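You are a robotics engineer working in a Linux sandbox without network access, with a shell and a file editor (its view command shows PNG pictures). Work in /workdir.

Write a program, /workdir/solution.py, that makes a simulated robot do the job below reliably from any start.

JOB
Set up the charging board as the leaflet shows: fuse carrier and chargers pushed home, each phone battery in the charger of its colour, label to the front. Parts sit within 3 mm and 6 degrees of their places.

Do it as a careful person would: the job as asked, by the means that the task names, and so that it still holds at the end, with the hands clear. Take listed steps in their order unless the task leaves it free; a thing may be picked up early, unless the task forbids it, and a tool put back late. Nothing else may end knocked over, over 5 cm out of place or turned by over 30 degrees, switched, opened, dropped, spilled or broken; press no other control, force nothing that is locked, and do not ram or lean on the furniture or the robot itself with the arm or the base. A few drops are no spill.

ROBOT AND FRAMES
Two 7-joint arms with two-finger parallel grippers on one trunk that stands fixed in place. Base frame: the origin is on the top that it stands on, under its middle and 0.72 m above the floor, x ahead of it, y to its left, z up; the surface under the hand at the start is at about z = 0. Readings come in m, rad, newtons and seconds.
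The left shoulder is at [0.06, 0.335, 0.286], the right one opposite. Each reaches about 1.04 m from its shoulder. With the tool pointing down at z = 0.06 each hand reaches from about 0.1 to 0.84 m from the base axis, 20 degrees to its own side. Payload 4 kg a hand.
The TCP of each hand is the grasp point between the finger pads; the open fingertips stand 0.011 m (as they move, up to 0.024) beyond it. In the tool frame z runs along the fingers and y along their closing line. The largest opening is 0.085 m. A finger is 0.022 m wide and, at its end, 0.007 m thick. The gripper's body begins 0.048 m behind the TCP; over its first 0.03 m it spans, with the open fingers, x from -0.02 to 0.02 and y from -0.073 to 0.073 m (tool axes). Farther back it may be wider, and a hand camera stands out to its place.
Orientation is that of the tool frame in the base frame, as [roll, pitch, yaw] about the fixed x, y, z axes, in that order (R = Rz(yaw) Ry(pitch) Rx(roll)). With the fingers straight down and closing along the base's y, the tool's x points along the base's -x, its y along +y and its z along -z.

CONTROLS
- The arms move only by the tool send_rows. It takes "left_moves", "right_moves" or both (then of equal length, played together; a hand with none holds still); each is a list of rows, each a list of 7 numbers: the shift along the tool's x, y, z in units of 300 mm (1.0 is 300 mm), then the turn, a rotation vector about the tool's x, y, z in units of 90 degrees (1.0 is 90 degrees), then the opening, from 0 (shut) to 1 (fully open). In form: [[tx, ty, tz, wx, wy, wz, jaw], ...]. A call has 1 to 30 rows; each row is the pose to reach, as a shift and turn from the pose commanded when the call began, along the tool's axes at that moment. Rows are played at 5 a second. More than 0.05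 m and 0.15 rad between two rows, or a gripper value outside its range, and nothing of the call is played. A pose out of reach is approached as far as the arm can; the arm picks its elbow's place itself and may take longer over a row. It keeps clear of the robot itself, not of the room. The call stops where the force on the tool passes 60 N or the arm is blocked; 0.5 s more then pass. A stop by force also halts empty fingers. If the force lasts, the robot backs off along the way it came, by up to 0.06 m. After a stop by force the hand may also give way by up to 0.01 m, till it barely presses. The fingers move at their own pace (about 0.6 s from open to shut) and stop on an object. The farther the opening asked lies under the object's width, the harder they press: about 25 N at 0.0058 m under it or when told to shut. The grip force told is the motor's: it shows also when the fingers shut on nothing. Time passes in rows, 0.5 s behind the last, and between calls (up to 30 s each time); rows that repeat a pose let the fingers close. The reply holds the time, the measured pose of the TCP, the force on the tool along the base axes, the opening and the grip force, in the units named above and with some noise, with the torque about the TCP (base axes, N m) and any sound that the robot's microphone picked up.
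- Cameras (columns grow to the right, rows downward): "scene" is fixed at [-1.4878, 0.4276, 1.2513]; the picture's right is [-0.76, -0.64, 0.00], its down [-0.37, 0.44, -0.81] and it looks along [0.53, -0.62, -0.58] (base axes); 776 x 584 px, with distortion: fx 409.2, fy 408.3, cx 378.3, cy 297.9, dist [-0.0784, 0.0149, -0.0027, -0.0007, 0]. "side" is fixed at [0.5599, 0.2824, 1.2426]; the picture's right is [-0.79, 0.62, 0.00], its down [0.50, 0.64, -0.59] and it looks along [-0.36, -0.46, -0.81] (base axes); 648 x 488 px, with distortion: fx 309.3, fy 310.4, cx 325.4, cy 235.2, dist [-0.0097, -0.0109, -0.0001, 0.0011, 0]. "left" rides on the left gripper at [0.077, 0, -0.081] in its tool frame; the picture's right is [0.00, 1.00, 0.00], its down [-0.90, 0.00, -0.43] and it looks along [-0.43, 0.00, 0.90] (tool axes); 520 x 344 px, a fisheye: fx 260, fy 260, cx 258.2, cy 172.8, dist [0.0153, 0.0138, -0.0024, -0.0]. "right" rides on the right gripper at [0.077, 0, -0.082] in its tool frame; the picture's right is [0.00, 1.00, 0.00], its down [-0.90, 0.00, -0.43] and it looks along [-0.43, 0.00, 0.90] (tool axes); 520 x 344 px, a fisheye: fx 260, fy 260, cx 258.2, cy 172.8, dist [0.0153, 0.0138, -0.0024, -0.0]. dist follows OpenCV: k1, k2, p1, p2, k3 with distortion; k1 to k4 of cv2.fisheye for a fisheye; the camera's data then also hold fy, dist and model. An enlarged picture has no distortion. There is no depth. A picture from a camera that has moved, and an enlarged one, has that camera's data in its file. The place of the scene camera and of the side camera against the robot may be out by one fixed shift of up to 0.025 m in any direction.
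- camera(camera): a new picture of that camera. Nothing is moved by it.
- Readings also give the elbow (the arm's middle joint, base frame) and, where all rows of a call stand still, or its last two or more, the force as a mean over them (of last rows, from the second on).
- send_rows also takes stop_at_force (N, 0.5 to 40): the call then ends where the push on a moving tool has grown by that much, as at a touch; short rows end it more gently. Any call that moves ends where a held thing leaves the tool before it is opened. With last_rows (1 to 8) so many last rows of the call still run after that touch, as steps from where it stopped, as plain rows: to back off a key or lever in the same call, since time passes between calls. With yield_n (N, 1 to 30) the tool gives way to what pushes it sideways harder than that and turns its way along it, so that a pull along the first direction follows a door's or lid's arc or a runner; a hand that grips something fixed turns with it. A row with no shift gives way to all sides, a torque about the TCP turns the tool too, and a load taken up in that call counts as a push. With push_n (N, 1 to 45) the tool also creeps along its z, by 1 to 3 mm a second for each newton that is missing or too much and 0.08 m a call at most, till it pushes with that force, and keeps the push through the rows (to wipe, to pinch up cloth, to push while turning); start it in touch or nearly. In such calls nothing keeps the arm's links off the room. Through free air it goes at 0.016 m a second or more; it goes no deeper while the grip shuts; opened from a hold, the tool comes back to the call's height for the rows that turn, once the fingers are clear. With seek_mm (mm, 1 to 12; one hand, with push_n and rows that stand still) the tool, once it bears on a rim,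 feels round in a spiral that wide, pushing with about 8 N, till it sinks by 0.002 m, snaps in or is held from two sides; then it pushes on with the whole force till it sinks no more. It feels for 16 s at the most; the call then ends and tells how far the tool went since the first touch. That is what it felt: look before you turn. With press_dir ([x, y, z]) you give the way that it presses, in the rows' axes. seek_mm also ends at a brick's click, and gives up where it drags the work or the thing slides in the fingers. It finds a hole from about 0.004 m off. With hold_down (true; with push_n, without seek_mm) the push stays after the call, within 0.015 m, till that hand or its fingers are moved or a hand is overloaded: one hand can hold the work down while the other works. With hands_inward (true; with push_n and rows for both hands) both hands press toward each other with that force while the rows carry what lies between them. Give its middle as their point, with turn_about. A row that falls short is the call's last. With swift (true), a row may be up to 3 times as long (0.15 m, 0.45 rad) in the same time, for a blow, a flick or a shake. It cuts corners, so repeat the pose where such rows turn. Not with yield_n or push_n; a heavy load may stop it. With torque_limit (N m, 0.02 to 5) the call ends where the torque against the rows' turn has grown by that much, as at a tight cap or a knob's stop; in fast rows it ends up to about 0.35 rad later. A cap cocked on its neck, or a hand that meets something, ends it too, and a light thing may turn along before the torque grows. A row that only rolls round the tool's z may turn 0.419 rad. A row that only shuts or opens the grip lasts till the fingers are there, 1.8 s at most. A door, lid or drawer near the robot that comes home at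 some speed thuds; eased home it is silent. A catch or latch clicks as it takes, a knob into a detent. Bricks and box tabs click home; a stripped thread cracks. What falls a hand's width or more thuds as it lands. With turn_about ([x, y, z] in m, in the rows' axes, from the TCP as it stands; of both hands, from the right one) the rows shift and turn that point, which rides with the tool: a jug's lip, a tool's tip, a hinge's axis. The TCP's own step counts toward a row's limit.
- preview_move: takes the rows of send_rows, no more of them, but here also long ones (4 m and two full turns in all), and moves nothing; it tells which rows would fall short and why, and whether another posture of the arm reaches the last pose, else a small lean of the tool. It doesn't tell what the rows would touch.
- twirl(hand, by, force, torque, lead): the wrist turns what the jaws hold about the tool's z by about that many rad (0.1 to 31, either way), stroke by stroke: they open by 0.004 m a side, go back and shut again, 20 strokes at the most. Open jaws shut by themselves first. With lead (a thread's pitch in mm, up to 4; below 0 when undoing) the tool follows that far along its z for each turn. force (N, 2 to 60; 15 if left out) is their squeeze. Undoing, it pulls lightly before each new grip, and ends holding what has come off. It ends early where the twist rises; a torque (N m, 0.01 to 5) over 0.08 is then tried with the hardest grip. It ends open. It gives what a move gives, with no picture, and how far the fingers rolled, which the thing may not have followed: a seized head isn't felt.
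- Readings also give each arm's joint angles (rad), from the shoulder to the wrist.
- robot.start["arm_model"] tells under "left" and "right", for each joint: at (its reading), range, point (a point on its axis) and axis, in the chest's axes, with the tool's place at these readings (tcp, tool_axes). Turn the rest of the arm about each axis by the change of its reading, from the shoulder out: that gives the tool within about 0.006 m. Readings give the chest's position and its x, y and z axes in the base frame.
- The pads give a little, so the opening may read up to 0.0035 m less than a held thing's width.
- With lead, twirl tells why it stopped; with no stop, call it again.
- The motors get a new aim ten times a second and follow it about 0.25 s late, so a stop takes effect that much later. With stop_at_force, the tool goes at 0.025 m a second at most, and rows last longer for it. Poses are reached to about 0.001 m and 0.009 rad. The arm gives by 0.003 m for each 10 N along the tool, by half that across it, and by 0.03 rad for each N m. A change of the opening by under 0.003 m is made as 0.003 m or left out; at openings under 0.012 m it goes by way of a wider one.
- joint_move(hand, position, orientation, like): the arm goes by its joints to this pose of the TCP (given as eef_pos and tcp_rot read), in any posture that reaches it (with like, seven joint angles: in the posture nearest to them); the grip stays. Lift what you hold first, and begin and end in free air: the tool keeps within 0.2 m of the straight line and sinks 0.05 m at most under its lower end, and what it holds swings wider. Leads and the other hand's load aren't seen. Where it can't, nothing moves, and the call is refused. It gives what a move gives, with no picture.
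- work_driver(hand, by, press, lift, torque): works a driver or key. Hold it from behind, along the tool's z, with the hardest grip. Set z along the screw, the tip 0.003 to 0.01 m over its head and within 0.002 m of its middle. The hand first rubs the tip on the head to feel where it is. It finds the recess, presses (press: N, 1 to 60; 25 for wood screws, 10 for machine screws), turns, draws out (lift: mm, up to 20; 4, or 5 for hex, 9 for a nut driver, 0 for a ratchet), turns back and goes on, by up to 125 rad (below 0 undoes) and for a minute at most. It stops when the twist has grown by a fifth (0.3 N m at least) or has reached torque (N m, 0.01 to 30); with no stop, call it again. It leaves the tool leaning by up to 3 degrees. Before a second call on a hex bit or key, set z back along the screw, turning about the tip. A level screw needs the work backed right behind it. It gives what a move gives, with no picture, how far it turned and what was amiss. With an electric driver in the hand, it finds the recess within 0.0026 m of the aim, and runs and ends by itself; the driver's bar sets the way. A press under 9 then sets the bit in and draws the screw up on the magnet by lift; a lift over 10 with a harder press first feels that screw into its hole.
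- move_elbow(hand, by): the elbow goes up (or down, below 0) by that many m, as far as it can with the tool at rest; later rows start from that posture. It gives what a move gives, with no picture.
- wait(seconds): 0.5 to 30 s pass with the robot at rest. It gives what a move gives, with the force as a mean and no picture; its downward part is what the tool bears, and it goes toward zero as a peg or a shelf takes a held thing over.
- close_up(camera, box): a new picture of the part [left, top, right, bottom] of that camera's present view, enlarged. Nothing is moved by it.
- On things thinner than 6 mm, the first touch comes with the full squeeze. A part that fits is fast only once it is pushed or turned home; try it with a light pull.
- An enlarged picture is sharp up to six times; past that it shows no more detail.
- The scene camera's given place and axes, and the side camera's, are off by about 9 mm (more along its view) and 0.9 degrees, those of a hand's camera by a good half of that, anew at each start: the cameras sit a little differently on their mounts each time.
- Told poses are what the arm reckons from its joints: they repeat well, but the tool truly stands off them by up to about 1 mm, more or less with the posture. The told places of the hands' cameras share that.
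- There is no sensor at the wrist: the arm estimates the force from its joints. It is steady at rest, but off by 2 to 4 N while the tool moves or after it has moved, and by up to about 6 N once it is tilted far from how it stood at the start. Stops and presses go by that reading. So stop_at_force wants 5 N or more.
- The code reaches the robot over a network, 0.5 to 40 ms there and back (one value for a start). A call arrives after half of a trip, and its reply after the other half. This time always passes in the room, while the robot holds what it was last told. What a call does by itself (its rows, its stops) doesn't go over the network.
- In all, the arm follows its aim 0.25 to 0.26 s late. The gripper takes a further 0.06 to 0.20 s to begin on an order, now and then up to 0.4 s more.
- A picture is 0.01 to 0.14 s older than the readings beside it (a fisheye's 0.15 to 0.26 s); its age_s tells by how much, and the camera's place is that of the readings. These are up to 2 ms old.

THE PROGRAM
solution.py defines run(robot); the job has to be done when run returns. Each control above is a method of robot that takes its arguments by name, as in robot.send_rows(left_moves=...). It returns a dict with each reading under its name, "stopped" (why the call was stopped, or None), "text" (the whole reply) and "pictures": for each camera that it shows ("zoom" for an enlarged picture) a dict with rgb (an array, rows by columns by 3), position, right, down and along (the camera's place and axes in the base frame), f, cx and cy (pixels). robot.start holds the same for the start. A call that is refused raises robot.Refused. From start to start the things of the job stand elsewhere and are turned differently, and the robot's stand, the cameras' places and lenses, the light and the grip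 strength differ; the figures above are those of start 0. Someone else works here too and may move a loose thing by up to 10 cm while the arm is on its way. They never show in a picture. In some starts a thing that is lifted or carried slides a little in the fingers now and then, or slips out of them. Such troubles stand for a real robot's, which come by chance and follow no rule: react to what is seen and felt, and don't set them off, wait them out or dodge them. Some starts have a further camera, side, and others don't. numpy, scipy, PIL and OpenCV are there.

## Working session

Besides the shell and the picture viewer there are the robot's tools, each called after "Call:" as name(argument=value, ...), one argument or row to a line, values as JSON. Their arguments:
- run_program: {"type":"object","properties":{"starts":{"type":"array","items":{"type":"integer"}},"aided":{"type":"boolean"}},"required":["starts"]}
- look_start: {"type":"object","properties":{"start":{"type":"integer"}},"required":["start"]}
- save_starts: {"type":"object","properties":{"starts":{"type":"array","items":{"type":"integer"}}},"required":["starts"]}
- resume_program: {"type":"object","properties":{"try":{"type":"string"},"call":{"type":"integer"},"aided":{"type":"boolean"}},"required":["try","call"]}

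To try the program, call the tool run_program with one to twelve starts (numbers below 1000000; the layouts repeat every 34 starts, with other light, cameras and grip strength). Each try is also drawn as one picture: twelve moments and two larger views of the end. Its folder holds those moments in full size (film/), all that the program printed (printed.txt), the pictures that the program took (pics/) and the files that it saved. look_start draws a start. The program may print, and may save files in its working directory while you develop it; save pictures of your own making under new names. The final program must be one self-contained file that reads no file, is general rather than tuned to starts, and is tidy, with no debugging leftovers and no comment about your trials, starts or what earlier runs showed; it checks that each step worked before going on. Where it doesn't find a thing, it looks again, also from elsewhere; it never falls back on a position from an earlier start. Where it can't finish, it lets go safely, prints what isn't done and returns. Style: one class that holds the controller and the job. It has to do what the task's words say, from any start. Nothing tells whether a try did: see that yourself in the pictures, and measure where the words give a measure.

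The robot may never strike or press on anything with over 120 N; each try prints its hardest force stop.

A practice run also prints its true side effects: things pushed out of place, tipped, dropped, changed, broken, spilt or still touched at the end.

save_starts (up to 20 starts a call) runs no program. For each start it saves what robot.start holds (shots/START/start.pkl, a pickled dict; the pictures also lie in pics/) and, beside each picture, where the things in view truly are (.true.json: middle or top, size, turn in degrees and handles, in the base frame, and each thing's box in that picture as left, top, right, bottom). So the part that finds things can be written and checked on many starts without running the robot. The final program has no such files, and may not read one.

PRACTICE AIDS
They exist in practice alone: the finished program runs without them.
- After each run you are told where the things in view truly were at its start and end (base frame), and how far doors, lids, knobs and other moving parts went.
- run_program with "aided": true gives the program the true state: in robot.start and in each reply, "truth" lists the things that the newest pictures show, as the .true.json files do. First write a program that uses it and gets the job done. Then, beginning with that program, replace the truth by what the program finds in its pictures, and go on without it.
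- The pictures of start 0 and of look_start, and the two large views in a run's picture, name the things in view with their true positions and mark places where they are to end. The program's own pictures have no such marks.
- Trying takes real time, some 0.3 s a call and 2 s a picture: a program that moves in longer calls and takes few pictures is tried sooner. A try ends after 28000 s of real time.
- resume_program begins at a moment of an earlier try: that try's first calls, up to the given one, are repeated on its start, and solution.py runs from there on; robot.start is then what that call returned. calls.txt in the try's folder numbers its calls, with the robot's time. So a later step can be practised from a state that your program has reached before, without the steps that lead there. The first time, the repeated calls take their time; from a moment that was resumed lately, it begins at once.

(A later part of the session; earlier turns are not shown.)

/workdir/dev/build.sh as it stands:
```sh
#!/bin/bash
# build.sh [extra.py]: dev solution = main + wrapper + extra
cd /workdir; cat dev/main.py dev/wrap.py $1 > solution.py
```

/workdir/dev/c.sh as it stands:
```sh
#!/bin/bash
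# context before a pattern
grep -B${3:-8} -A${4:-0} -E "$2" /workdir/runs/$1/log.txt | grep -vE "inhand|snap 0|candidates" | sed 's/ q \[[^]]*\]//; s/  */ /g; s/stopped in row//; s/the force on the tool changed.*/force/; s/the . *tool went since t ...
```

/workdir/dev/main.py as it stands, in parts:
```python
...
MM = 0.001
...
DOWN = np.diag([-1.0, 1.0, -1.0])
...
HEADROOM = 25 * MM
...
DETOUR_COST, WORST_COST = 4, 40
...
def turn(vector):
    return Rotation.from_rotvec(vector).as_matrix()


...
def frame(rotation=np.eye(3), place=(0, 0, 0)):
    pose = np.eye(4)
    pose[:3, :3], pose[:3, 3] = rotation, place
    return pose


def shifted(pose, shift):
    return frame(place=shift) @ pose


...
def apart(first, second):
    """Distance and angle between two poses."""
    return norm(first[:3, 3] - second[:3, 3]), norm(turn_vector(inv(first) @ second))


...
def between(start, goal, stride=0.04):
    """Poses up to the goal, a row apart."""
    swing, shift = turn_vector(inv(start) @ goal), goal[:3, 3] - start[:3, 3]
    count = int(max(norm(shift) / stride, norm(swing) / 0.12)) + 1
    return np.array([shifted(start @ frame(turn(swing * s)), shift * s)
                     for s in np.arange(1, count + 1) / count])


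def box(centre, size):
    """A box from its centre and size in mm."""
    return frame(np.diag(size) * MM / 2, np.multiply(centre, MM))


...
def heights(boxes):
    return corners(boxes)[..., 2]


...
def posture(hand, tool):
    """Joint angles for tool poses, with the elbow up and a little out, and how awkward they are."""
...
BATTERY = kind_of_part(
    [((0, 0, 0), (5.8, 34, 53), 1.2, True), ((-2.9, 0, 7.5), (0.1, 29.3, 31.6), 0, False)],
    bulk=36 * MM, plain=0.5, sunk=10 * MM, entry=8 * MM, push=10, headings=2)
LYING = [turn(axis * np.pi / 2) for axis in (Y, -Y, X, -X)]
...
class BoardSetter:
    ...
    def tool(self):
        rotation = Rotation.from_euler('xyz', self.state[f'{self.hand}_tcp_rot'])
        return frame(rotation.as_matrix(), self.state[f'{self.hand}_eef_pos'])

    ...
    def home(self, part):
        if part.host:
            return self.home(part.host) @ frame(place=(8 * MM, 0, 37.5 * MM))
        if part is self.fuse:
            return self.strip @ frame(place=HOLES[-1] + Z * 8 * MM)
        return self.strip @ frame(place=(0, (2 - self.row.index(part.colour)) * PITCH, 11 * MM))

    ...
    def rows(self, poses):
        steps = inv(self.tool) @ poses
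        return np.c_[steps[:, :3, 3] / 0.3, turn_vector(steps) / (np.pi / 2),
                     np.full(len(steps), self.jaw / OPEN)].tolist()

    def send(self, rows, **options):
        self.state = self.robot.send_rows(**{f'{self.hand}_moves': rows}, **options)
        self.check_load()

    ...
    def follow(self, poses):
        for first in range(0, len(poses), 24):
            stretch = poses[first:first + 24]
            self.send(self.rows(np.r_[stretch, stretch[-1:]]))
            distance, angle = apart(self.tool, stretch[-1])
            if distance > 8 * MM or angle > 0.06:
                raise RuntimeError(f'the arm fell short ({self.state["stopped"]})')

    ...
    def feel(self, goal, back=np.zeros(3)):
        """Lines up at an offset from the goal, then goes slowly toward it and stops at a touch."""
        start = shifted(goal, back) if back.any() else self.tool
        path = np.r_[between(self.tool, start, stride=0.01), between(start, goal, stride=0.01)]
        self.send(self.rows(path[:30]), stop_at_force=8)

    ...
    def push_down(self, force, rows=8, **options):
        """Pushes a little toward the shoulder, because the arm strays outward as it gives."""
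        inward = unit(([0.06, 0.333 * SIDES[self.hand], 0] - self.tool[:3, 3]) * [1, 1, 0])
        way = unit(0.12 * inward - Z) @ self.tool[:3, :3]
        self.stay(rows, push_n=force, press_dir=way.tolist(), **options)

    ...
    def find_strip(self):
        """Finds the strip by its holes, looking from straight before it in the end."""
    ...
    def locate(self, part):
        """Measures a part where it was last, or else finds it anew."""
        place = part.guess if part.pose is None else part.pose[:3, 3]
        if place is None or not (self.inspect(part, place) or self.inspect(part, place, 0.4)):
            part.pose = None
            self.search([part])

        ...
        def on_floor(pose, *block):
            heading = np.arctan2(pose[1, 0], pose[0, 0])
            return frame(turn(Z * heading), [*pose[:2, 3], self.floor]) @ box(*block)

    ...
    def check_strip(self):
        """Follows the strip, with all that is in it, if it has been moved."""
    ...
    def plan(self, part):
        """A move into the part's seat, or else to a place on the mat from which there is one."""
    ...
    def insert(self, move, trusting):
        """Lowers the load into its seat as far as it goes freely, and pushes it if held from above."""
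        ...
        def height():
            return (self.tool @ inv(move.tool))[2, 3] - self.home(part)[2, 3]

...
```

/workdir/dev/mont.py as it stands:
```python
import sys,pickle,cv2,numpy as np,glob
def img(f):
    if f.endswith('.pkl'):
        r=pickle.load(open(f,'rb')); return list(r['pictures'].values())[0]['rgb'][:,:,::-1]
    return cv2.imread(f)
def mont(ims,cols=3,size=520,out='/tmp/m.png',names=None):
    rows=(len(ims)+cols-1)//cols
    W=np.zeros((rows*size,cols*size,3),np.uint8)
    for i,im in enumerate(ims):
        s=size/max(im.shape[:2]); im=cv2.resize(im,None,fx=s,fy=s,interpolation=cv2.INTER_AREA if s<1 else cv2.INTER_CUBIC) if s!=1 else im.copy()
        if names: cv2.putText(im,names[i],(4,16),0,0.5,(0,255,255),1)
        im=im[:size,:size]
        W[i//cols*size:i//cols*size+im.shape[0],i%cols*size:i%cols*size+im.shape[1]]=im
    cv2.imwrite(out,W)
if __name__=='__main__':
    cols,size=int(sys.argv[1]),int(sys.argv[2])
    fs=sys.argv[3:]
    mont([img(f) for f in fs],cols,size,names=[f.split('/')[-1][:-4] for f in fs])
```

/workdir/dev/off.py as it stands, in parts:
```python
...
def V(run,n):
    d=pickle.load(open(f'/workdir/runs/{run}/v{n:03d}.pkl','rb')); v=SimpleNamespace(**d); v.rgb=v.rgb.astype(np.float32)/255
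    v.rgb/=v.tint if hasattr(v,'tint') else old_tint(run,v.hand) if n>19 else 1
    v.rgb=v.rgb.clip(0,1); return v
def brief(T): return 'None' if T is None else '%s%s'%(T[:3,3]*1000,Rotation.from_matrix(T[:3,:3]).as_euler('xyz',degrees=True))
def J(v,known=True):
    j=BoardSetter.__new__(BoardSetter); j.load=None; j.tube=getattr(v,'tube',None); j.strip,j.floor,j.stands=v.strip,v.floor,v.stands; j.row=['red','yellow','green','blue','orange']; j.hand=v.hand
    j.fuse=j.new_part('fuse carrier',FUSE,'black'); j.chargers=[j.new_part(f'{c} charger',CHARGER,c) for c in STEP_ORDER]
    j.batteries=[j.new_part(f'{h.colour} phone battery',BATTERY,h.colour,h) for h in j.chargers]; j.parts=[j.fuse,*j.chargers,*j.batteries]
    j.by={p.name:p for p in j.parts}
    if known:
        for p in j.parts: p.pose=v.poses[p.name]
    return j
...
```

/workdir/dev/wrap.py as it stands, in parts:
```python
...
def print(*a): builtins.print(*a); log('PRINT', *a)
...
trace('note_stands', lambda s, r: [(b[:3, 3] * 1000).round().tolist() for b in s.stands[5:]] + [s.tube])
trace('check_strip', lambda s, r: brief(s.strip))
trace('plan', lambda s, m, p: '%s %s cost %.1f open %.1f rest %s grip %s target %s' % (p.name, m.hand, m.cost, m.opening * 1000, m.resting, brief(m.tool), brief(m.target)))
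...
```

```bash
cd /workdir; dev/c.sh 021_start31 "does not look seated" 42 22 190; echo ------; dev/c.sh 021_start15 "PRINT" 14 8 200
```

```text
 .300 300.7 5 l [308.7 264.6 146.3] F [-0.8, -0.9, 2.1] w84.8 el0.68 
 recognise red charger [64, 65] [321.6 195.1 47.2] 0.75 [321.5 195.1 47.5][ 0. 0.5 -0. ]
 inspect 2.0s red charger True [321.5 195.1 47.5][ 0. 0.5 -0. ] c[321.4 195.1 43. ] TRUE [322. 195. 44.] yaw 0.0 tilt 0
 plan 0.5s red charger left cost 2.7 open 54.0 rest False grip [-0. 0. 18.5][180. 0. 180.] target [459.3 122.5 72.8][ 0. 0. -0.1]
 .304 305.9 3 l [322. 196.3 134. ] F [1.1, -0.8, 1.8] w54.0 el0.66 
 .305 306.8 2 l [322.2 194.4 108.9] F [0.2, -0.6, 1.8] w54.0 el0.65 
 remeasure 0.0s red charger True 0.80 [321.4 195.3 47.4][ 0. 0.5 -0. ] c[321.3 195.3 42.9] TRUE [322. 195. 44.] yaw 0.0 tilt 0
 .308 310.3 6 l [321. 195.2 65.3] F [-0.8, 0.4, 1.3] w54.0 el0.63 {'stop_at_force': 8} 
 .309 311.9 1 l [321. 195.2 65.5] F [-0.9, 0.3, 1.0] w46.0 el0.63 
 .310 313.2 4 l [321.4 194.9 85.2] F [-0.6, -0.5, -0.4] w46.0 el0.64 
 pick 0.1s [-0.5 0. 18. ][180. 0. 180.]
 .311 314.6 4 l [320.8 194.7 174.4] F [-1.0, 0.3, -1.3] w46.0 el0.68 
 .313 316.1 5 l [459.8 123.2 174.5] F [-0.1, 0.2, 1.2] w46.0 el0.61 
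 check_grip 0.1s grip [-0.5 0. 18. ][180. 0. 180.] c[460.3 123.3 151.6] TRUE [461. 123. 152.] yaw 0.0 tilt 1
 check_seat 0.0s True home [459.1 122.3 72.8][ 0. 0. -0.1]
 .316 321.0 10 l [458.9 122.5 105.5] F [0.4, -0.7, -4.7] w46.0 el0.59 {'stop_at_force': 8} [" 9 (left hand): force
 .317 338.1 1 l [455.6 122.3 100.4] F [10.1, 2.9, 6.4] w46.0 el0.60 {'push_n': 9, 'seek_mm': 4} ['the left tool went since the first touch: [-0.003, -0.0002, -0.0038]']
 .318 340.2 8 l [455.5 122.5 96.5] F [8.4, 5.7, 28.3] w46.0 el0.60 {'push_n': 30} ['heard: snap']
 .319 341.6 1 l [455.7 122.2 95.9] F [-1.3, -0.2, 2.5] w54.0 el0.60 
 .320 342.5 2 l [446.6 121.1 120.8] F [0.8, -0.5, 2.2] w54.0 el0.60 
 insert 0.2s 
 .321 343.5 2 l [446.1 120.8 149.3] F [-1.0, -0.3, 0.6] w54.0 el0.62 
 .323 344.6 3 l [444.1 51.8 178.2] F [0.0, 0.6, 1.2] w84.8 el0.61 
 .327 347.9 5 l [445. 191.8 176.7] F [0.4, -0.6, 0.5] w84.8 el0.63 
 recognise red charger [68, 69] [456.9 122.6 78.5] 0.61 [455.9 122.3 72.7][-0.2 -0. 0.1]
 inspect 2.0s red charger True [455.9 122.3 72.7][-0.2 -0. 0.1] c[455.9 122.3 68.2] TRUE [457. 122. 69.] yaw 0.0 tilt 0
PRINT red charger: it does not look seated; looking again
 let_go 0.0s 
 .331 352.8 3 l [447.3 126.5 170.9] F [-0.7, -0.5, 0.4] w84.8 el0.62 
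 .335 355.4 5 l [446.7 -14. 170.1] F [-0.6, 0.9, 1.8] w84.8 el0.59 
 recognise yellow charger [70, 71] [459.9 56.2 71.9] 0.59 [456.7 56.6 72.2][0.1 0.3 0.3]
 inspect 2.6s yellow charger True [456.7 56.6 72.2][0.1 0.3 0.3] c[456.6 56.6 67.7] TRUE [457. 56. 69.] yaw 0.0 tilt 0
 check_strip 2.6s [459. -9.7 61.8][ 0. 0. -0.1]
 .339 360.8 3 l [443.5 50.5 171.7] F [-1.6, -0.6, 1.1] w84.8 el0.61 
 .343 363.4 5 l [442.9 192.6 171.3] F [0.1, -1.1, 0.5] w84.8 el0.63 
 recognise red charger [72, 73] [455.9 122.3 72.7] 0.61 [456.2 122.5 72.5][-0.2 -0.3 0.3]
 inspect 2.1s red charger True [456.2 122.5 72.5][-0.2 -0.3 0.3] c[456.2 122.5 68. ] TRUE [457. 122. 69.] yaw 0.0 tilt 0
 fit 9.5s DONE red charger offset [-2.9 0.2 -0.3][-0.2 -0.3 0.3] TRUE [457. 122. 69.] yaw 0.0 tilt 0
 .347 368.0 5 l [317.8 194.6 146. ] F [0.6, 0.6, 0.8] w84.8 el0.67 
 .351 370.6 5 l [300.2 333.3 146.2] F [0.9, -1.4, 0.8] w84.8 el0.68 
------
 plan 0.4s fuse carrier right cost 16.1 open 35.8 rest False grip [18.4 0. 20.8][180. 30. 0.] target [ 460.3 -195.9 70.1][0. 0. 0.]
 .249 262.4 2 r [ 297.3 -150.7 135.3] F [-1.6, 2.5, 0.1] w85.3 el0.67 
 .251 268.0 25 r [291.7 -87.6 135.6] F [-0.3, -0.7, 1.1] w36.5 el0.54 
 .252 269.4 4 r [292.1 -80.9 136. ] F [-0.5, -1.4, 1.0] w36.5 el0.53 
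 .253 270.5 3 r [292.3 -79.9 64.1] F [-2.0, -0.1, 0.8] w36.0 el0.45 
 remeasure 0.0s fuse carrier True 0.64 [311.4 -81.1 19.2][ -8.1 -88.3 7.9] c[320.4 -81.1 18.9] TRUE [319. -81. 20.] yaw 0.0 tilt 90
 .256 273.4 4 r [290.6 -80.7 37.7] F [-1.3, 0.4, 2.2] w36.5 el0.42 {'stop_at_force': 8} 
 .257 274.6 1 r [290.7 -80.8 37.8] F [-1.0, 0.2, 2.2] w22.0 el0.42 
 .258 275.9 4 r [291.3 -80.5 58.3] F [-0.4, -0.4, 0.1] w22.0 el0.45 
 pick 0.1s [18. 0. 21.2][180. 30. 0.]
 .259 277.2 4 r [291. -81.7 148.9] F [-1.5, -0.8, 1.0] w22.0 el0.56 
 .260 278.4 4 r [290.3 -82.6 183.6] F [-1.0, 0.9, 1.0] w22.0 el0.50 ['right hand out of reach, approached as far as the arm can: row 2 (row 2: joint 6, 7 at its end (1 is at the shoulder); short by 0.
 insert FAILED RuntimeError('the arm fell short (None)')
PRINT fuse carrier: the arm fell short (None); looking again
 .262 279.7 3 r [290.2 -80.2 124.8] F [-0.2, 0.5, 2.0] w22.0 el0.49 
 .263 283.9 10 r [291.2 -81.6 37.5] F [-1.1, -0.5, 4.1] w22.0 el0.42 {'stop_at_force': 8} 
 .264 284.9 1 r [291.1 -80.5 37.3] F [-2.0, -0.1, 1.8] w36.0 el0.42 
 .265 285.8 2 r [290.8 -81.2 77.3] F [-1.2, 1.0, 0.4] w36.0 el0.47 
 lay_down 0.0s 
 .266 286.9 3 r [291. -81.5 119.4] F [-1.1, 0.2, 1.7] w36.0 el0.53 
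 let_go 0.0s 
 .267 287.9 2 r [291.2 -81. 132.4] F [-0.7, 0.9, 0.0] w36.0 el0.54 
 .268 289.3 4 r [291.2 -82. 182.8] F [-1.5, -0.7, 1.1] w85.3 el0.50 ['right hand out of reach, approached as far as the arm can: row 2 (row 2: joint 6, 7 at its end (1 is at the shoulder); short by 0.
 find_strip FAILED RuntimeError('the arm fell short (None)')
 check_strip FAILED RuntimeError('the arm fell short (None)')
PRINT fuse carrier: the arm fell short (None); looking again
 let_go 0.0s 
 .270 294.9 25 r [411. -8.4 270.7] F [-1.5, -0.2, 0.0] w85.3 el0.62 
 .271 296.2 4 r [426.2 0.2 281.3] F [-0.2, 0.5, -1.2] w85.3 el0.63 
 votes 20.0
 find_strip 0.4s [459.9 -10. 61.8][ 0. 0. -0.]
 check_strip 0.4s [459.9 -9.9 62.1][0. 0. 0.]
 .275 299.6 7 r [299.1 -11.3 117. ] F [0.7, 1.4, 0.4] w85.3 el0.63 
--
 recognise blue phone battery [133, 134] [467.4 -75.8 110.4] 0.76 [467.4 -75.7 110.2][-0. -0.1 0.3]
 inspect 1.5s blue phone battery True [467.4 -75.7 110.2][-0. -0.1 0.3] c[467.4 -75.7 110.2] TRUE [468. -76. 111.] yaw 0.0 tilt 0
 fit 1.5s DONE blue phone battery offset [-0.1 0.6 -0.4][-0. -0.1 0.2] TRUE [468. -76. 111.] yaw 0.0 tilt 0
 .715 861.3 3 r [454.4 60.4 209.5] F [-2.1, -1.0, 0.3] w85.3 el0.57 
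 .719 863.9 5 r [454.1 -79.6 209.3] F [-1.6, 1.8, -0.4] w85.3 el0.62 
 recognise green phone battery [135, 136] [468. -9.9 110.2] 0.76 [468.3 -10.2 109.6][-0.1 0. 0.4]
 inspect 1.6s green phone battery True [468.3 -10.2 109.6][-0.1 0. 0.4] c[468.3 -10.2 109.6] TRUE [468. -10. 111.] yaw 0.0 tilt 0
 fit 1.6s DONE green phone battery offset [ 0.9 0.1 -1. ][-0.1 0. 0.3] TRUE [468. -10. 111.] yaw 0.0 tilt 0
 let_go 0.0s 
 .723 868.9 9 r [ 400.2 -380.1 300.7] F [-0.8, 2.7, 0.5] w85.3 el0.69 
PRINT The charging board is set up.
CPU 119 calls 723 pictures 136
```

View /workdir/start0/pics/000_side.png

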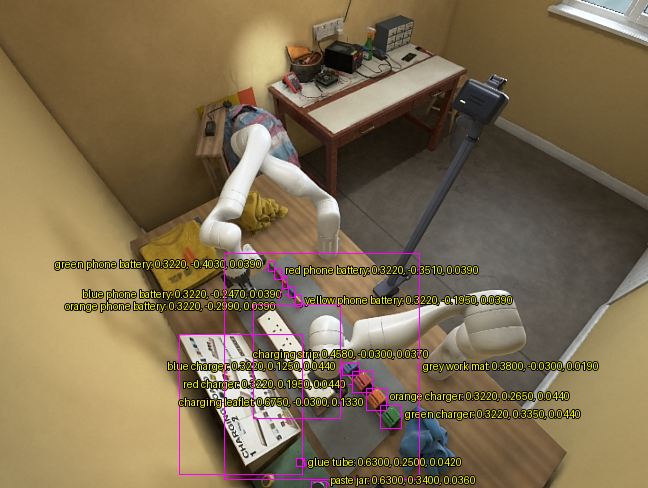

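```bash
cd /workdir; grep -h "seek_mm" runs/0{11,14,15,16,17,18,19,20,21}*/log.txt | sed 's/ q \[[^]]*\]//; s/  */ /g; s/the . *tool went since the first touch//; s/{[^}]*}//' | cut -c1-170; grep -E "^    \.(25[3-9]|26[0-2]) " runs/021_start15/log.txt | sed 's/  */ /g' | cut -c1-130; grep -B12 "plan .*fuse carrier right cost 16.1" runs/021_start15/log.txt | grep -E "plan|inspect" | cut -c1-220; grep -E "plan .*fuse" runs/021_start15/log.txt | cut -c1-220
cat > /tmp/t.py <<'EOF'
import sys; sys.path.insert(0,'/workdir/dev')
from off import *
pose=frame(Rotation.from_euler('xyz',[-8.1,-88.3,7.9],degrees=True).as_matrix(),np.array([311.4,-81.1,19.2])*MM)
g=frame(Rotation.from_euler('xyz',[180,30,0],degrees=True).as_matrix(),np.array([18,0,21.2])*MM)
t=pose@g
print(brief(t))
for z in (0.038,0.1,0.158,0.18,0.2,0.23,0.3):
    t[2,3]=z; q,c=posture('right',t); print(z,q.round(2).tolist(),c.round(2))
EOF
python3 /tmp/t.py
```

```text
15.8 rel {'push_n': 12, 'seek_mm' r [0.4612, -0.1959, 0.0938] Fz 3.8 w 0.022 30.2 fuse carrier ([-1.0, -0.0, -28.0], -90.0, 1) ['the right tool went since the first touch
93.3 rel {'push_n': 12, 'seek_mm' l [0.4599, -0.0769, 0.0943] Fz 2.2 w 0.0461 30.7 blue charger ([0.0, 1.0, -20.0], -90.0, 0) ['the left tool went since the first touch: 
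135.9 rel {'push_n': 12, 'seek_mm' r [0.4677, 0.0544, 0.1392] Fz 1.5 w 0.034 27.7 yellow phone battery ([0.0, 1.0, -28.0], -90.0, 1) ['right hand out of reach, approached
193.3 rel {'push_n': 12, 'seek_mm' r [0.4676, -0.1415, 0.1516] Fz 9.6 w 0.034 27.8 orange phone battery ([-1.0, 1.0, -28.0], -90.0, 2) ['the right tool went since the fir
227.4 rel {'push_n': 12, 'seek_mm' r [0.4673, -0.0749, 0.153] Fz 9.5 w 0.034 27.7 blue phone battery ([1.0, -0.0, -29.0], -91.0, 0) ['the right tool went since the first 
238.7 rel {'push_n': 12, 'seek_mm' r [0.4615, -0.0334, 0.154] Fz 6.4 w 0.034 36.8 green phone battery ([-1.0, 0.0, -30.0], -90.0, 3) ['right hand out of reach, approached
 .234 277.7 1 r [ 443.8 -180.5 91.9] F [-0.3, 1.7, 1.0] w22.1 el0.52  ['the right tool went since the first touch: [0.0012, -0.0007, -0.0045]', 'stopped in row 1 (right h
 .259 324.2 1 r [ 458.7 -196.9 92.9] F [-1.3, -0.8, 9.0] w16.1 el0.62  ['the right tool went since the first touch: [-0.001, 0.0001, -0.0023]']
 .683 835.4 1 r [468.7 -78.7 130.5] F [1.4, 0.6, 9.0] w34.0 el0.56  ['the right tool went since the first touch: [-0.0017, -0.0001, -0.0053]']
 .261 336.2 1 r [ 443.3 -179.5 91.5] F [-1.6, -2.7, -0.4] w22.0 el0.54  ['the right tool went since the first touch: [-0.0006, 0.0001, -0.0047]', 'stopped in row 1 (right
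 .286 368.6 1 r [ 458.8 -196.9 94.8] F [0.5, 0.5, 0.4] w16.0 el0.64  ['the right tool went since the first touch: [-0.0007, -0.0004, -0.0085]', 'stopped in row 1 (right h
 .537 707.6 1 r [468.6 123.2 131.9] F [-0.7, -2.0, 6.3] w5.6 el0.53  ['the right tool went since the first touch: [0.0005, 0.0012, 0.0]']
 .645 879.5 1 r [467.9 -12.4 130.5] F [-0.2, 0.9, 0.6] w34.0 el0.56  ['the right tool went since the first touch: [-0.0007, -0.0021, 0.0006]', 'stopped in row 1 (right ha
 .256 335.3 1 r [ 475.7 -196.9 94.6] F [3.0, 0.5, 9.3] w21.9 el0.53  ['the right tool went since the first touch: [-0.0012, -0.0009, -0.0014]']
 .255 317.0 1 r [ 442.2 -178.6 88.4] F [2.5, -0.6, 3.6] w22.1 el0.54  ['the right tool went since the first touch: [-0.0008, 0.0002, -0.0059]', 'stopped in row 1 (right h
 .280 362.7 1 r [ 457.9 -198.2 91.7] F [9.3, -5.4, 7.1] w16.1 el0.63  ['the right tool went since the first touch: [-0.0023, -0.0012, -0.0025]']
 .254 317.7 1 r [ 477.4 -195.5 95.1] F [0.6, 0.4, 1.8] w22.1 el0.53  ['the right tool went since the first touch: [-0.0008, 0.0001, -0.0067]', 'stopped in row 1 (right ha
 .317 338.1 1 l [455.6 122.3 100.4] F [10.1, 2.9, 6.4] w46.0 el0.60  ['the left tool went since the first touch: [-0.003, -0.0002, -0.0038]']
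 .253 270.5 3 r [292.3 -79.9 64.1] F [-2.0, -0.1, 0.8] w36.0 q [ 1.1 1.2 -0.7 2.5 1.6 1.7 2.8] el0.45 
 .256 273.4 4 r [290.6 -80.7 37.7] F [-1.3, 0.4, 2.2] w36.5 q [ 1.2 1.3 -0.7 2.4 1.6 1.7 2.8] el0.42 {'stop_at_force': 8} 
 .257 274.6 1 r [290.7 -80.8 37.8] F [-1.0, 0.2, 2.2] w22.0 q [ 1.2 1.3 -0.7 2.4 1.6 1.7 2.8] el0.42 
 .258 275.9 4 r [291.3 -80.5 58.3] F [-0.4, -0.4, 0.1] w22.0 q [ 1.2 1.2 -0.7 2.5 1.6 1.7 2.8] el0.45 
 .259 277.2 4 r [291. -81.7 148.9] F [-1.5, -0.8, 1.0] w22.0 q [ 1.1 0.9 -0.9 2.5 1.4 1.7 3.1] el0.56 
 .260 278.4 4 r [290.3 -82.6 183.6] F [-1.0, 0.9, 1.0] w22.0 q [ 0.9 1. -1.3 2.5 1.3 2.1 3.1] el0.50 ['right hand out of reach, ap
 .262 279.7 3 r [290.2 -80.2 124.8] F [-0.2, 0.5, 2.0] w22.0 q [ 1. 1.1 -1. 2.5 1.4 1.9 3. ] el0.49 
  inspect 1.4s fuse carrier True [311.1 -80.7  19.1][ -8.5 -88.3   8.2] c[320.1 -80.7  18.9] TRUE [319. -81.  20.] yaw 0.0 tilt 90
  plan 0.4s fuse carrier right cost 16.1 open 35.8 rest False grip [18.4  0.  20.8][180.  30.   0.] target [ 460.3 -195.9   70.1][0. 0. 0.]
  plan 11.4s fuse carrier right cost 19.2 open 35.8 rest True grip [20.9  0.  10.8][  0. -90.   0.] target [309.9 -80.   20. ][  0. -90.   0.]
  plan 0.4s fuse carrier right cost 16.1 open 35.8 rest False grip [18.4  0.  20.8][180.  30.   0.] target [ 460.3 -195.9   70.1][0. 0. 0.]
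  plan 0.4s fuse carrier right cost 15.7 open 35.8 rest False grip [20.2  0.  15.6][180. -60. 180.] target [ 460.3 -195.9   70.1][  0.   0. -90.]
  plan 0.6s fuse carrier right cost 3.2 open 29.8 rest False grip [ 0. -0. 20.][180.   0. -90.] target [ 460.1 -195.9   70.1][0. 0. 0.]
[290.7 -81.   37.8][179.5 -58.3   0.2]
0.038 [1.41, 1.1, -0.37, 2.45, 1.64, 1.36, 2.76] 0.94
0.1 [1.24, 0.94, -0.63, 2.49, 1.51, 1.5, 2.93] 1.94
0.158 [2.29, 0.77, 0.84, 2.48, 1.31, 0.49, -2.9] 2.5
0.18 [2.22, 0.62, 0.72, 2.47, 1.27, 0.66, -2.82] 1.81
0.2 [1.87, 0.45, 0.22, 2.46, 1.28, 0.97, -2.82] 1.31
0.23 [1.28, 0.37, -0.53, 2.42, 1.25, 1.3, -2.78] 0.78
0.3 [0.67, 0.3, -1.25, 2.32, 1.16, 1.55, -2.54] 0.15
```

```bash
cd /workdir; dev/e <<'EOF'
rep('''    low = tools[usable]
    arm = np.maximum(posture(hand, low)[1], posture(hand, shifted(low, Z * 0.12))[1])
    cost[usable] = (lean[usable] / 0.55) ** 2 + 1.6 * (1 + low[:, 0, 0]) + arm / 2
''','''    low = tools[usable]
    angles, awkward = posture(hand, np.array([low, shifted(low, Z * 0.15)]))
    wraps = np.ptp(angles[..., 6], axis=0) > np.pi
    cost[usable] = ((lean[usable] / 0.55) ** 2 + 1.6 * (1 + low[:, 0, 0]) + awkward.max(axis=0) / 2
                    + WORST_COST * wraps)
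''')
cut('''    def follow(self, poses):''','''    def feel(self''','''    def follow(self, poses, slack=8 * MM):
        for first in range(0, len(poses), 24):
            stretch = poses[first:first + 24]
            self.send(self.rows(np.r_[stretch, stretch[-1:]]))
            distance, angle = apart(self.tool, stretch[-1])
            if max(distance, 0.13 * angle) > slack:
                raise RuntimeError(f'the arm fell short ({self.state["stopped"]})')

    def glide(self, goal, stride=0.04, slack=8 * MM):
        if np.any(np.greater(apart(self.tool, goal), (2 * MM, 0.015))):
            self.follow(between(self.tool, goal, stride), slack)

''')
rep('''        self.glide(shifted(self.tool, Z * max(0, height - self.tool[2, 3])))
''','''        self.glide(shifted(self.tool, Z * max(0, height - self.tool[2, 3])), slack=HEADROOM)
''')
cut('''    def check_strip(self):''','''    # Planning.''','''    def check_strip(self, part):
        """Measures the strip anew, by the seated charger nearest to a part's seat or by its holes."""
        seated = [charger for charger in self.chargers if charger.done]
        if seated:
            anchor = min(seated, key=lambda charger: apart(self.home(charger), self.home(part))[0])
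            self.locate(anchor)
            strip = anchor.pose @ inv(self.home(anchor)) @ self.strip
        else:
            strip = self.find_strip()
        self.strip = flat(strip, self.strip[2, 3])
        for other in self.parts:
            if other.done:
                other.pose = self.home(other)

''')
rep('''def nudged(pose, step):''','''def flat(pose, height):
    """An upright pose at this height, with the place and the heading of the given one."""
    return frame(turn(Z * np.arctan2(pose[1, 0], pose[0, 0])), [*pose[:2, 3], height])


def nudged(pose, step):''')
rep('''        def on_floor(pose, *block):
            heading = np.arctan2(pose[1, 0], pose[0, 0])
            return frame(turn(Z * heading), [*pose[:2, 3], self.floor]) @ box(*block)

        self.stands = [on_floor(part.pose, (0, 0, 6), (16, 44, 12))
''','''        self.stands = [flat(part.pose, self.floor) @ box((0, 0, 6), (16, 44, 12))
''')
rep('''        self.stands += [on_floor(line, (x, (along.min() + along.max()) / 2, 12.5), (6, length, 25))
                        for x in (-23, 23)]
''','''        middle = (along.min() + along.max()) / 2
        self.stands += [flat(line, self.floor) @ box((x, middle, 12.5), (6, length, 25))
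                        for x in (-23, 23)]
''')
rep("                    self.check_strip()\n","                    self.check_strip(part)\n")
rep('''        for _ in range(3):
            middle = self.home(part)[:3, 3] + Z * height() / 2
''','''        for misses in range(4):
            middle = self.home(part)[:3, 3] + Z * height() / 2
''')
rep('''            if height() > part.kind.entry:
                self.push_down(9, 1, seek_mm=4)''','''            if misses and height() > part.kind.entry:
                self.push_down(9, 1, seek_mm=4)''')
EOF
sed -i "s/trace('check_strip', lambda s, r: brief(s.strip))/trace('check_strip', lambda s, r, *a: brief(s.strip))/" dev/wrap.py; dev/build.sh; python3 -c "
import sys; sys.path.insert(0,'dev')
from off import *
v=V('021_start15',40); j=J(v)
t=time.time(); m=j.plan(j.fuse); print(m.cost,m.resting,brief(m.tool),brief(m.target),time.time()-t)
for p in j.parts[1:]:
    if p.pose is not None: m=j.plan(p); print(p.name,m.hand,round(m.cost,1),m.resting,brief(m.tool))
"; grep -n "plan " runs/021_start15/log.txt | head -3; grep -n "snap" runs/021_start15/log.txt | sed -n '48,56p'
```

```text
188:  plan 11.4s fuse carrier right cost 19.2 open 35.8 rest True grip [20.9  0.  10.8][  0. -90.   0.] target [309.9 -80.   20. ][  0. -90.   0.]
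211:  plan 0.4s fuse carrier right cost 16.1 open 35.8 rest False grip [18.4  0.  20.8][180.  30.   0.] target [ 460.3 -195.9   70.1][0. 0. 0.]
252:  plan 0.4s fuse carrier right cost 15.7 open 35.8 rest False grip [20.2  0.  15.6][180. -60. 180.] target [ 460.3 -195.9   70.1][  0.   0. -90.]
167:  snap 0.0s v048
169:  snap 0.0s v049
179:  snap 0.0s v050
181:  snap 0.0s v051
191:  snap 0.0s v052
205:  snap 0.0s v053
207:  snap 0.0s v054
216:  snap 0.0s v055
241:  snap 0.0s v056Traceback (most recent call last):
  File "<string>", line 5, in <module>
    t=time.time(); m=j.plan(j.fuse); print(m.cost,m.resting,brief(m.tool),brief(m.target),time.time()-t)
                     ~~~~~~^^^^^^^^
  File "/workdir/dev/main.py", line 983, in plan
    hands, moves = sorted(SIDES, key=lambda hand: -SIDES[hand] * part.pose[1, 3]), []
                   ~~~~~~^^^^^^^^^^^^^^^^^^^^^^^^^^^^^^^^^^^^^^^^^^^^^^^^^^^^^^^^
  File "/workdir/dev/main.py", line 983, in <lambda>
    hands, moves = sorted(SIDES, key=lambda hand: -SIDES[hand] * part.pose[1, 3]), []
                                                                 ~~~~~~~~~^^^^^^
TypeError: 'NoneType' object is not subscriptable
```

```bash
cd /workdir; cat > dev/t_plan.py <<'EOF'
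import sys; sys.path.insert(0,'/workdir/dev')
from off import *
v=V('021_start15',52); j=J(v)
def chain(j,p,n=5):
    out=[]
    for _ in range(n):
        t=time.time()
        try: m=j.plan(p)
        except RuntimeError as e: out.append('NONE'); break
        out.append('%s%s %.0f (%.0fs)'%(m.hand[0],'R' if m.resting else 'S',m.cost,time.time()-t))
        p.pose=m.target
        if not m.resting:
            if apart(m.target,j.home(p))[1]<0.1: out.append('ok'); break
    return ' > '.join(out)
if __name__=='__main__':
    print(brief(j.fuse.pose), chain(j,j.fuse))
    for p in j.parts[1:]: print(p.name, brief(p.pose), chain(j,p))
EOF
python3 dev/t_plan.py
```

```text
[ 421.  -368.2   19.7][ -1.9 -87.8 -36.2] rR 19 (12s) > rS 16 (0s) > rS 3 (1s) > ok
yellow charger [309.9  33.5  47.5][   0.1    0.2 -124.9] lS 3 (0s) > ok
red charger [322.1 194.9  47.9][0.  0.5 0.1] lS 3 (0s) > ok
orange charger [322.2 265.1  47.7][0.1 0.4 0.1] lS 3 (0s) > ok
blue charger [322.2 125.   47.8][0.  0.1 0. ] lS 2 (0s) > ok
green charger [322.1 335.   48.1][-0.  -0.3  0. ] lS 3 (0s) > ok
yellow phone battery [ 321.8 -194.9   38.3][ 0.   0.2 -0.1] rS 4 (0s) > ok
red phone battery [ 322.  -351.2   38.6][-0.3 -0.1 -0.4] rS 5 (0s) > ok
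orange phone battery [ 321.8 -298.7   38. ][ 0.1 -0.1  0.1] rS 4 (0s) > ok
blue phone battery [ 321.9 -246.8   38.2][-0.1 -0.1 -0.2] rS 2 (0s) > ok
green phone battery [ 322.  -403.    38.7][-0.  -0.2 -0. ] rS 2 (0s) > ok
```

```bash
cd /workdir; cat > dev/t_plan2.py <<'EOF'
from t_plan import *
which=sys.argv[1]
p=j.by[which]
# state when this part is handled: earlier parts are home
for q in j.parts[:j.parts.index(p)]: q.pose=j.home(q); q.done=True
rests={'Y+':LYING[0],'Y-':LYING[1],'X+':LYING[2],'X-':LYING[3],'down':DOWN}
if p.kind is BATTERY: rests={k:rests[k] for k in ('Y+','Y-')}
for (x,y) in eval(sys.argv[2]):
    for k,r in rests.items():
        for h in (0.3,2.0,3.6):
            pose=frame(turn(Z*h)@r,(x,y,0)); pose[2,3]=j.floor-heights(pose@p.kind.solid).min()
            p.pose=pose; print(which,x,y,k,h,chain(j,p),flush=True)
EOF
cd dev; (timeout 550 python3 t_plan2.py "red phone battery" "[(0.375,-0.33),(0.36,-0.05)]" > /tmp/p1.txt 2>&1 &) ; timeout 550 python3 t_plan2.py "red charger" "[(0.42,0.28)]" > /tmp/p2.txt 2>&1; cat /tmp/p1.txt /tmp/p2.txt
```

```text
red phone battery 0.375 -0.33 Y+ 0.3 rR 30 (3s) > rS 20 (0s) > ok
red phone battery 0.375 -0.33 Y+ 2.0 rR 31 (3s) > rS 20 (3s) > ok
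red phone battery 0.375 -0.33 Y+ 3.6 rR 35 (2s) > rS 20 (0s) > ok
red phone battery 0.375 -0.33 Y- 0.3 rR 35 (2s) > rS 25 (2s) > lS 4 (0s) > ok
red phone battery 0.375 -0.33 Y- 2.0 rS 25 (3s) > lS 4 (0s) > ok
red phone battery 0.375 -0.33 Y- 3.6 rS 25 (2s) > lS 4 (0s) > ok
red phone battery 0.36 -0.05 Y+ 0.3 rR 31 (3s) > rS 20 (0s) > ok
red phone battery 0.36 -0.05 Y+ 2.0 rS 21 (3s) > ok
red phone battery 0.36 -0.05 Y+ 3.6 lS 21 (3s) > ok
red phone battery 0.36 -0.05 Y- 0.3 lS 24 (4s) > ok
red charger 0.42 0.28 Y+ 0.3 lS 9 (0s) > ok
red charger 0.42 0.28 Y+ 2.0 lS 13 (0s) > ok
red charger 0.42 0.28 Y+ 3.6 rS 11 (1s) > ok
red charger 0.42 0.28 Y- 0.3 lR 13 (7s) > lS 12 (0s) > ok
red charger 0.42 0.28 Y- 2.0 lS 16 (0s) > ok
red charger 0.42 0.28 Y- 3.6 lR 13 (7s) > lS 13 (0s) > ok
red charger 0.42 0.28 X+ 0.3 lS 10 (0s) > ok
red charger 0.42 0.28 X+ 2.0 lS 9 (0s) > ok
red charger 0.42 0.28 X+ 3.6 lS 10 (0s) > ok
red charger 0.42 0.28 X- 0.3 lS 12 (0s) > ok
red charger 0.42 0.28 X- 2.0 rS 11 (1s) > ok
red charger 0.42 0.28 X- 3.6 lS 10 (0s) > ok
red charger 0.42 0.28 down 0.3 lR 14 (7s) > rS 8 (0s) > ok
red charger 0.42 0.28 down 2.0 lR 15 (7s) > rS 9 (0s) > ok
red charger 0.42 0.28 down 3.6 lR 15 (8s) > lS 9 (0s) > ok
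```

```bash
cd /workdir; du -sh runs; df -h . | tail -1; cat runs/021_start31/printed.txt | head
```

```text
3.0G	runs
/dev/vda        252G  4.6G   77G   6% /
red charger: it does not look seated; looking again
The charging board is set up.
```

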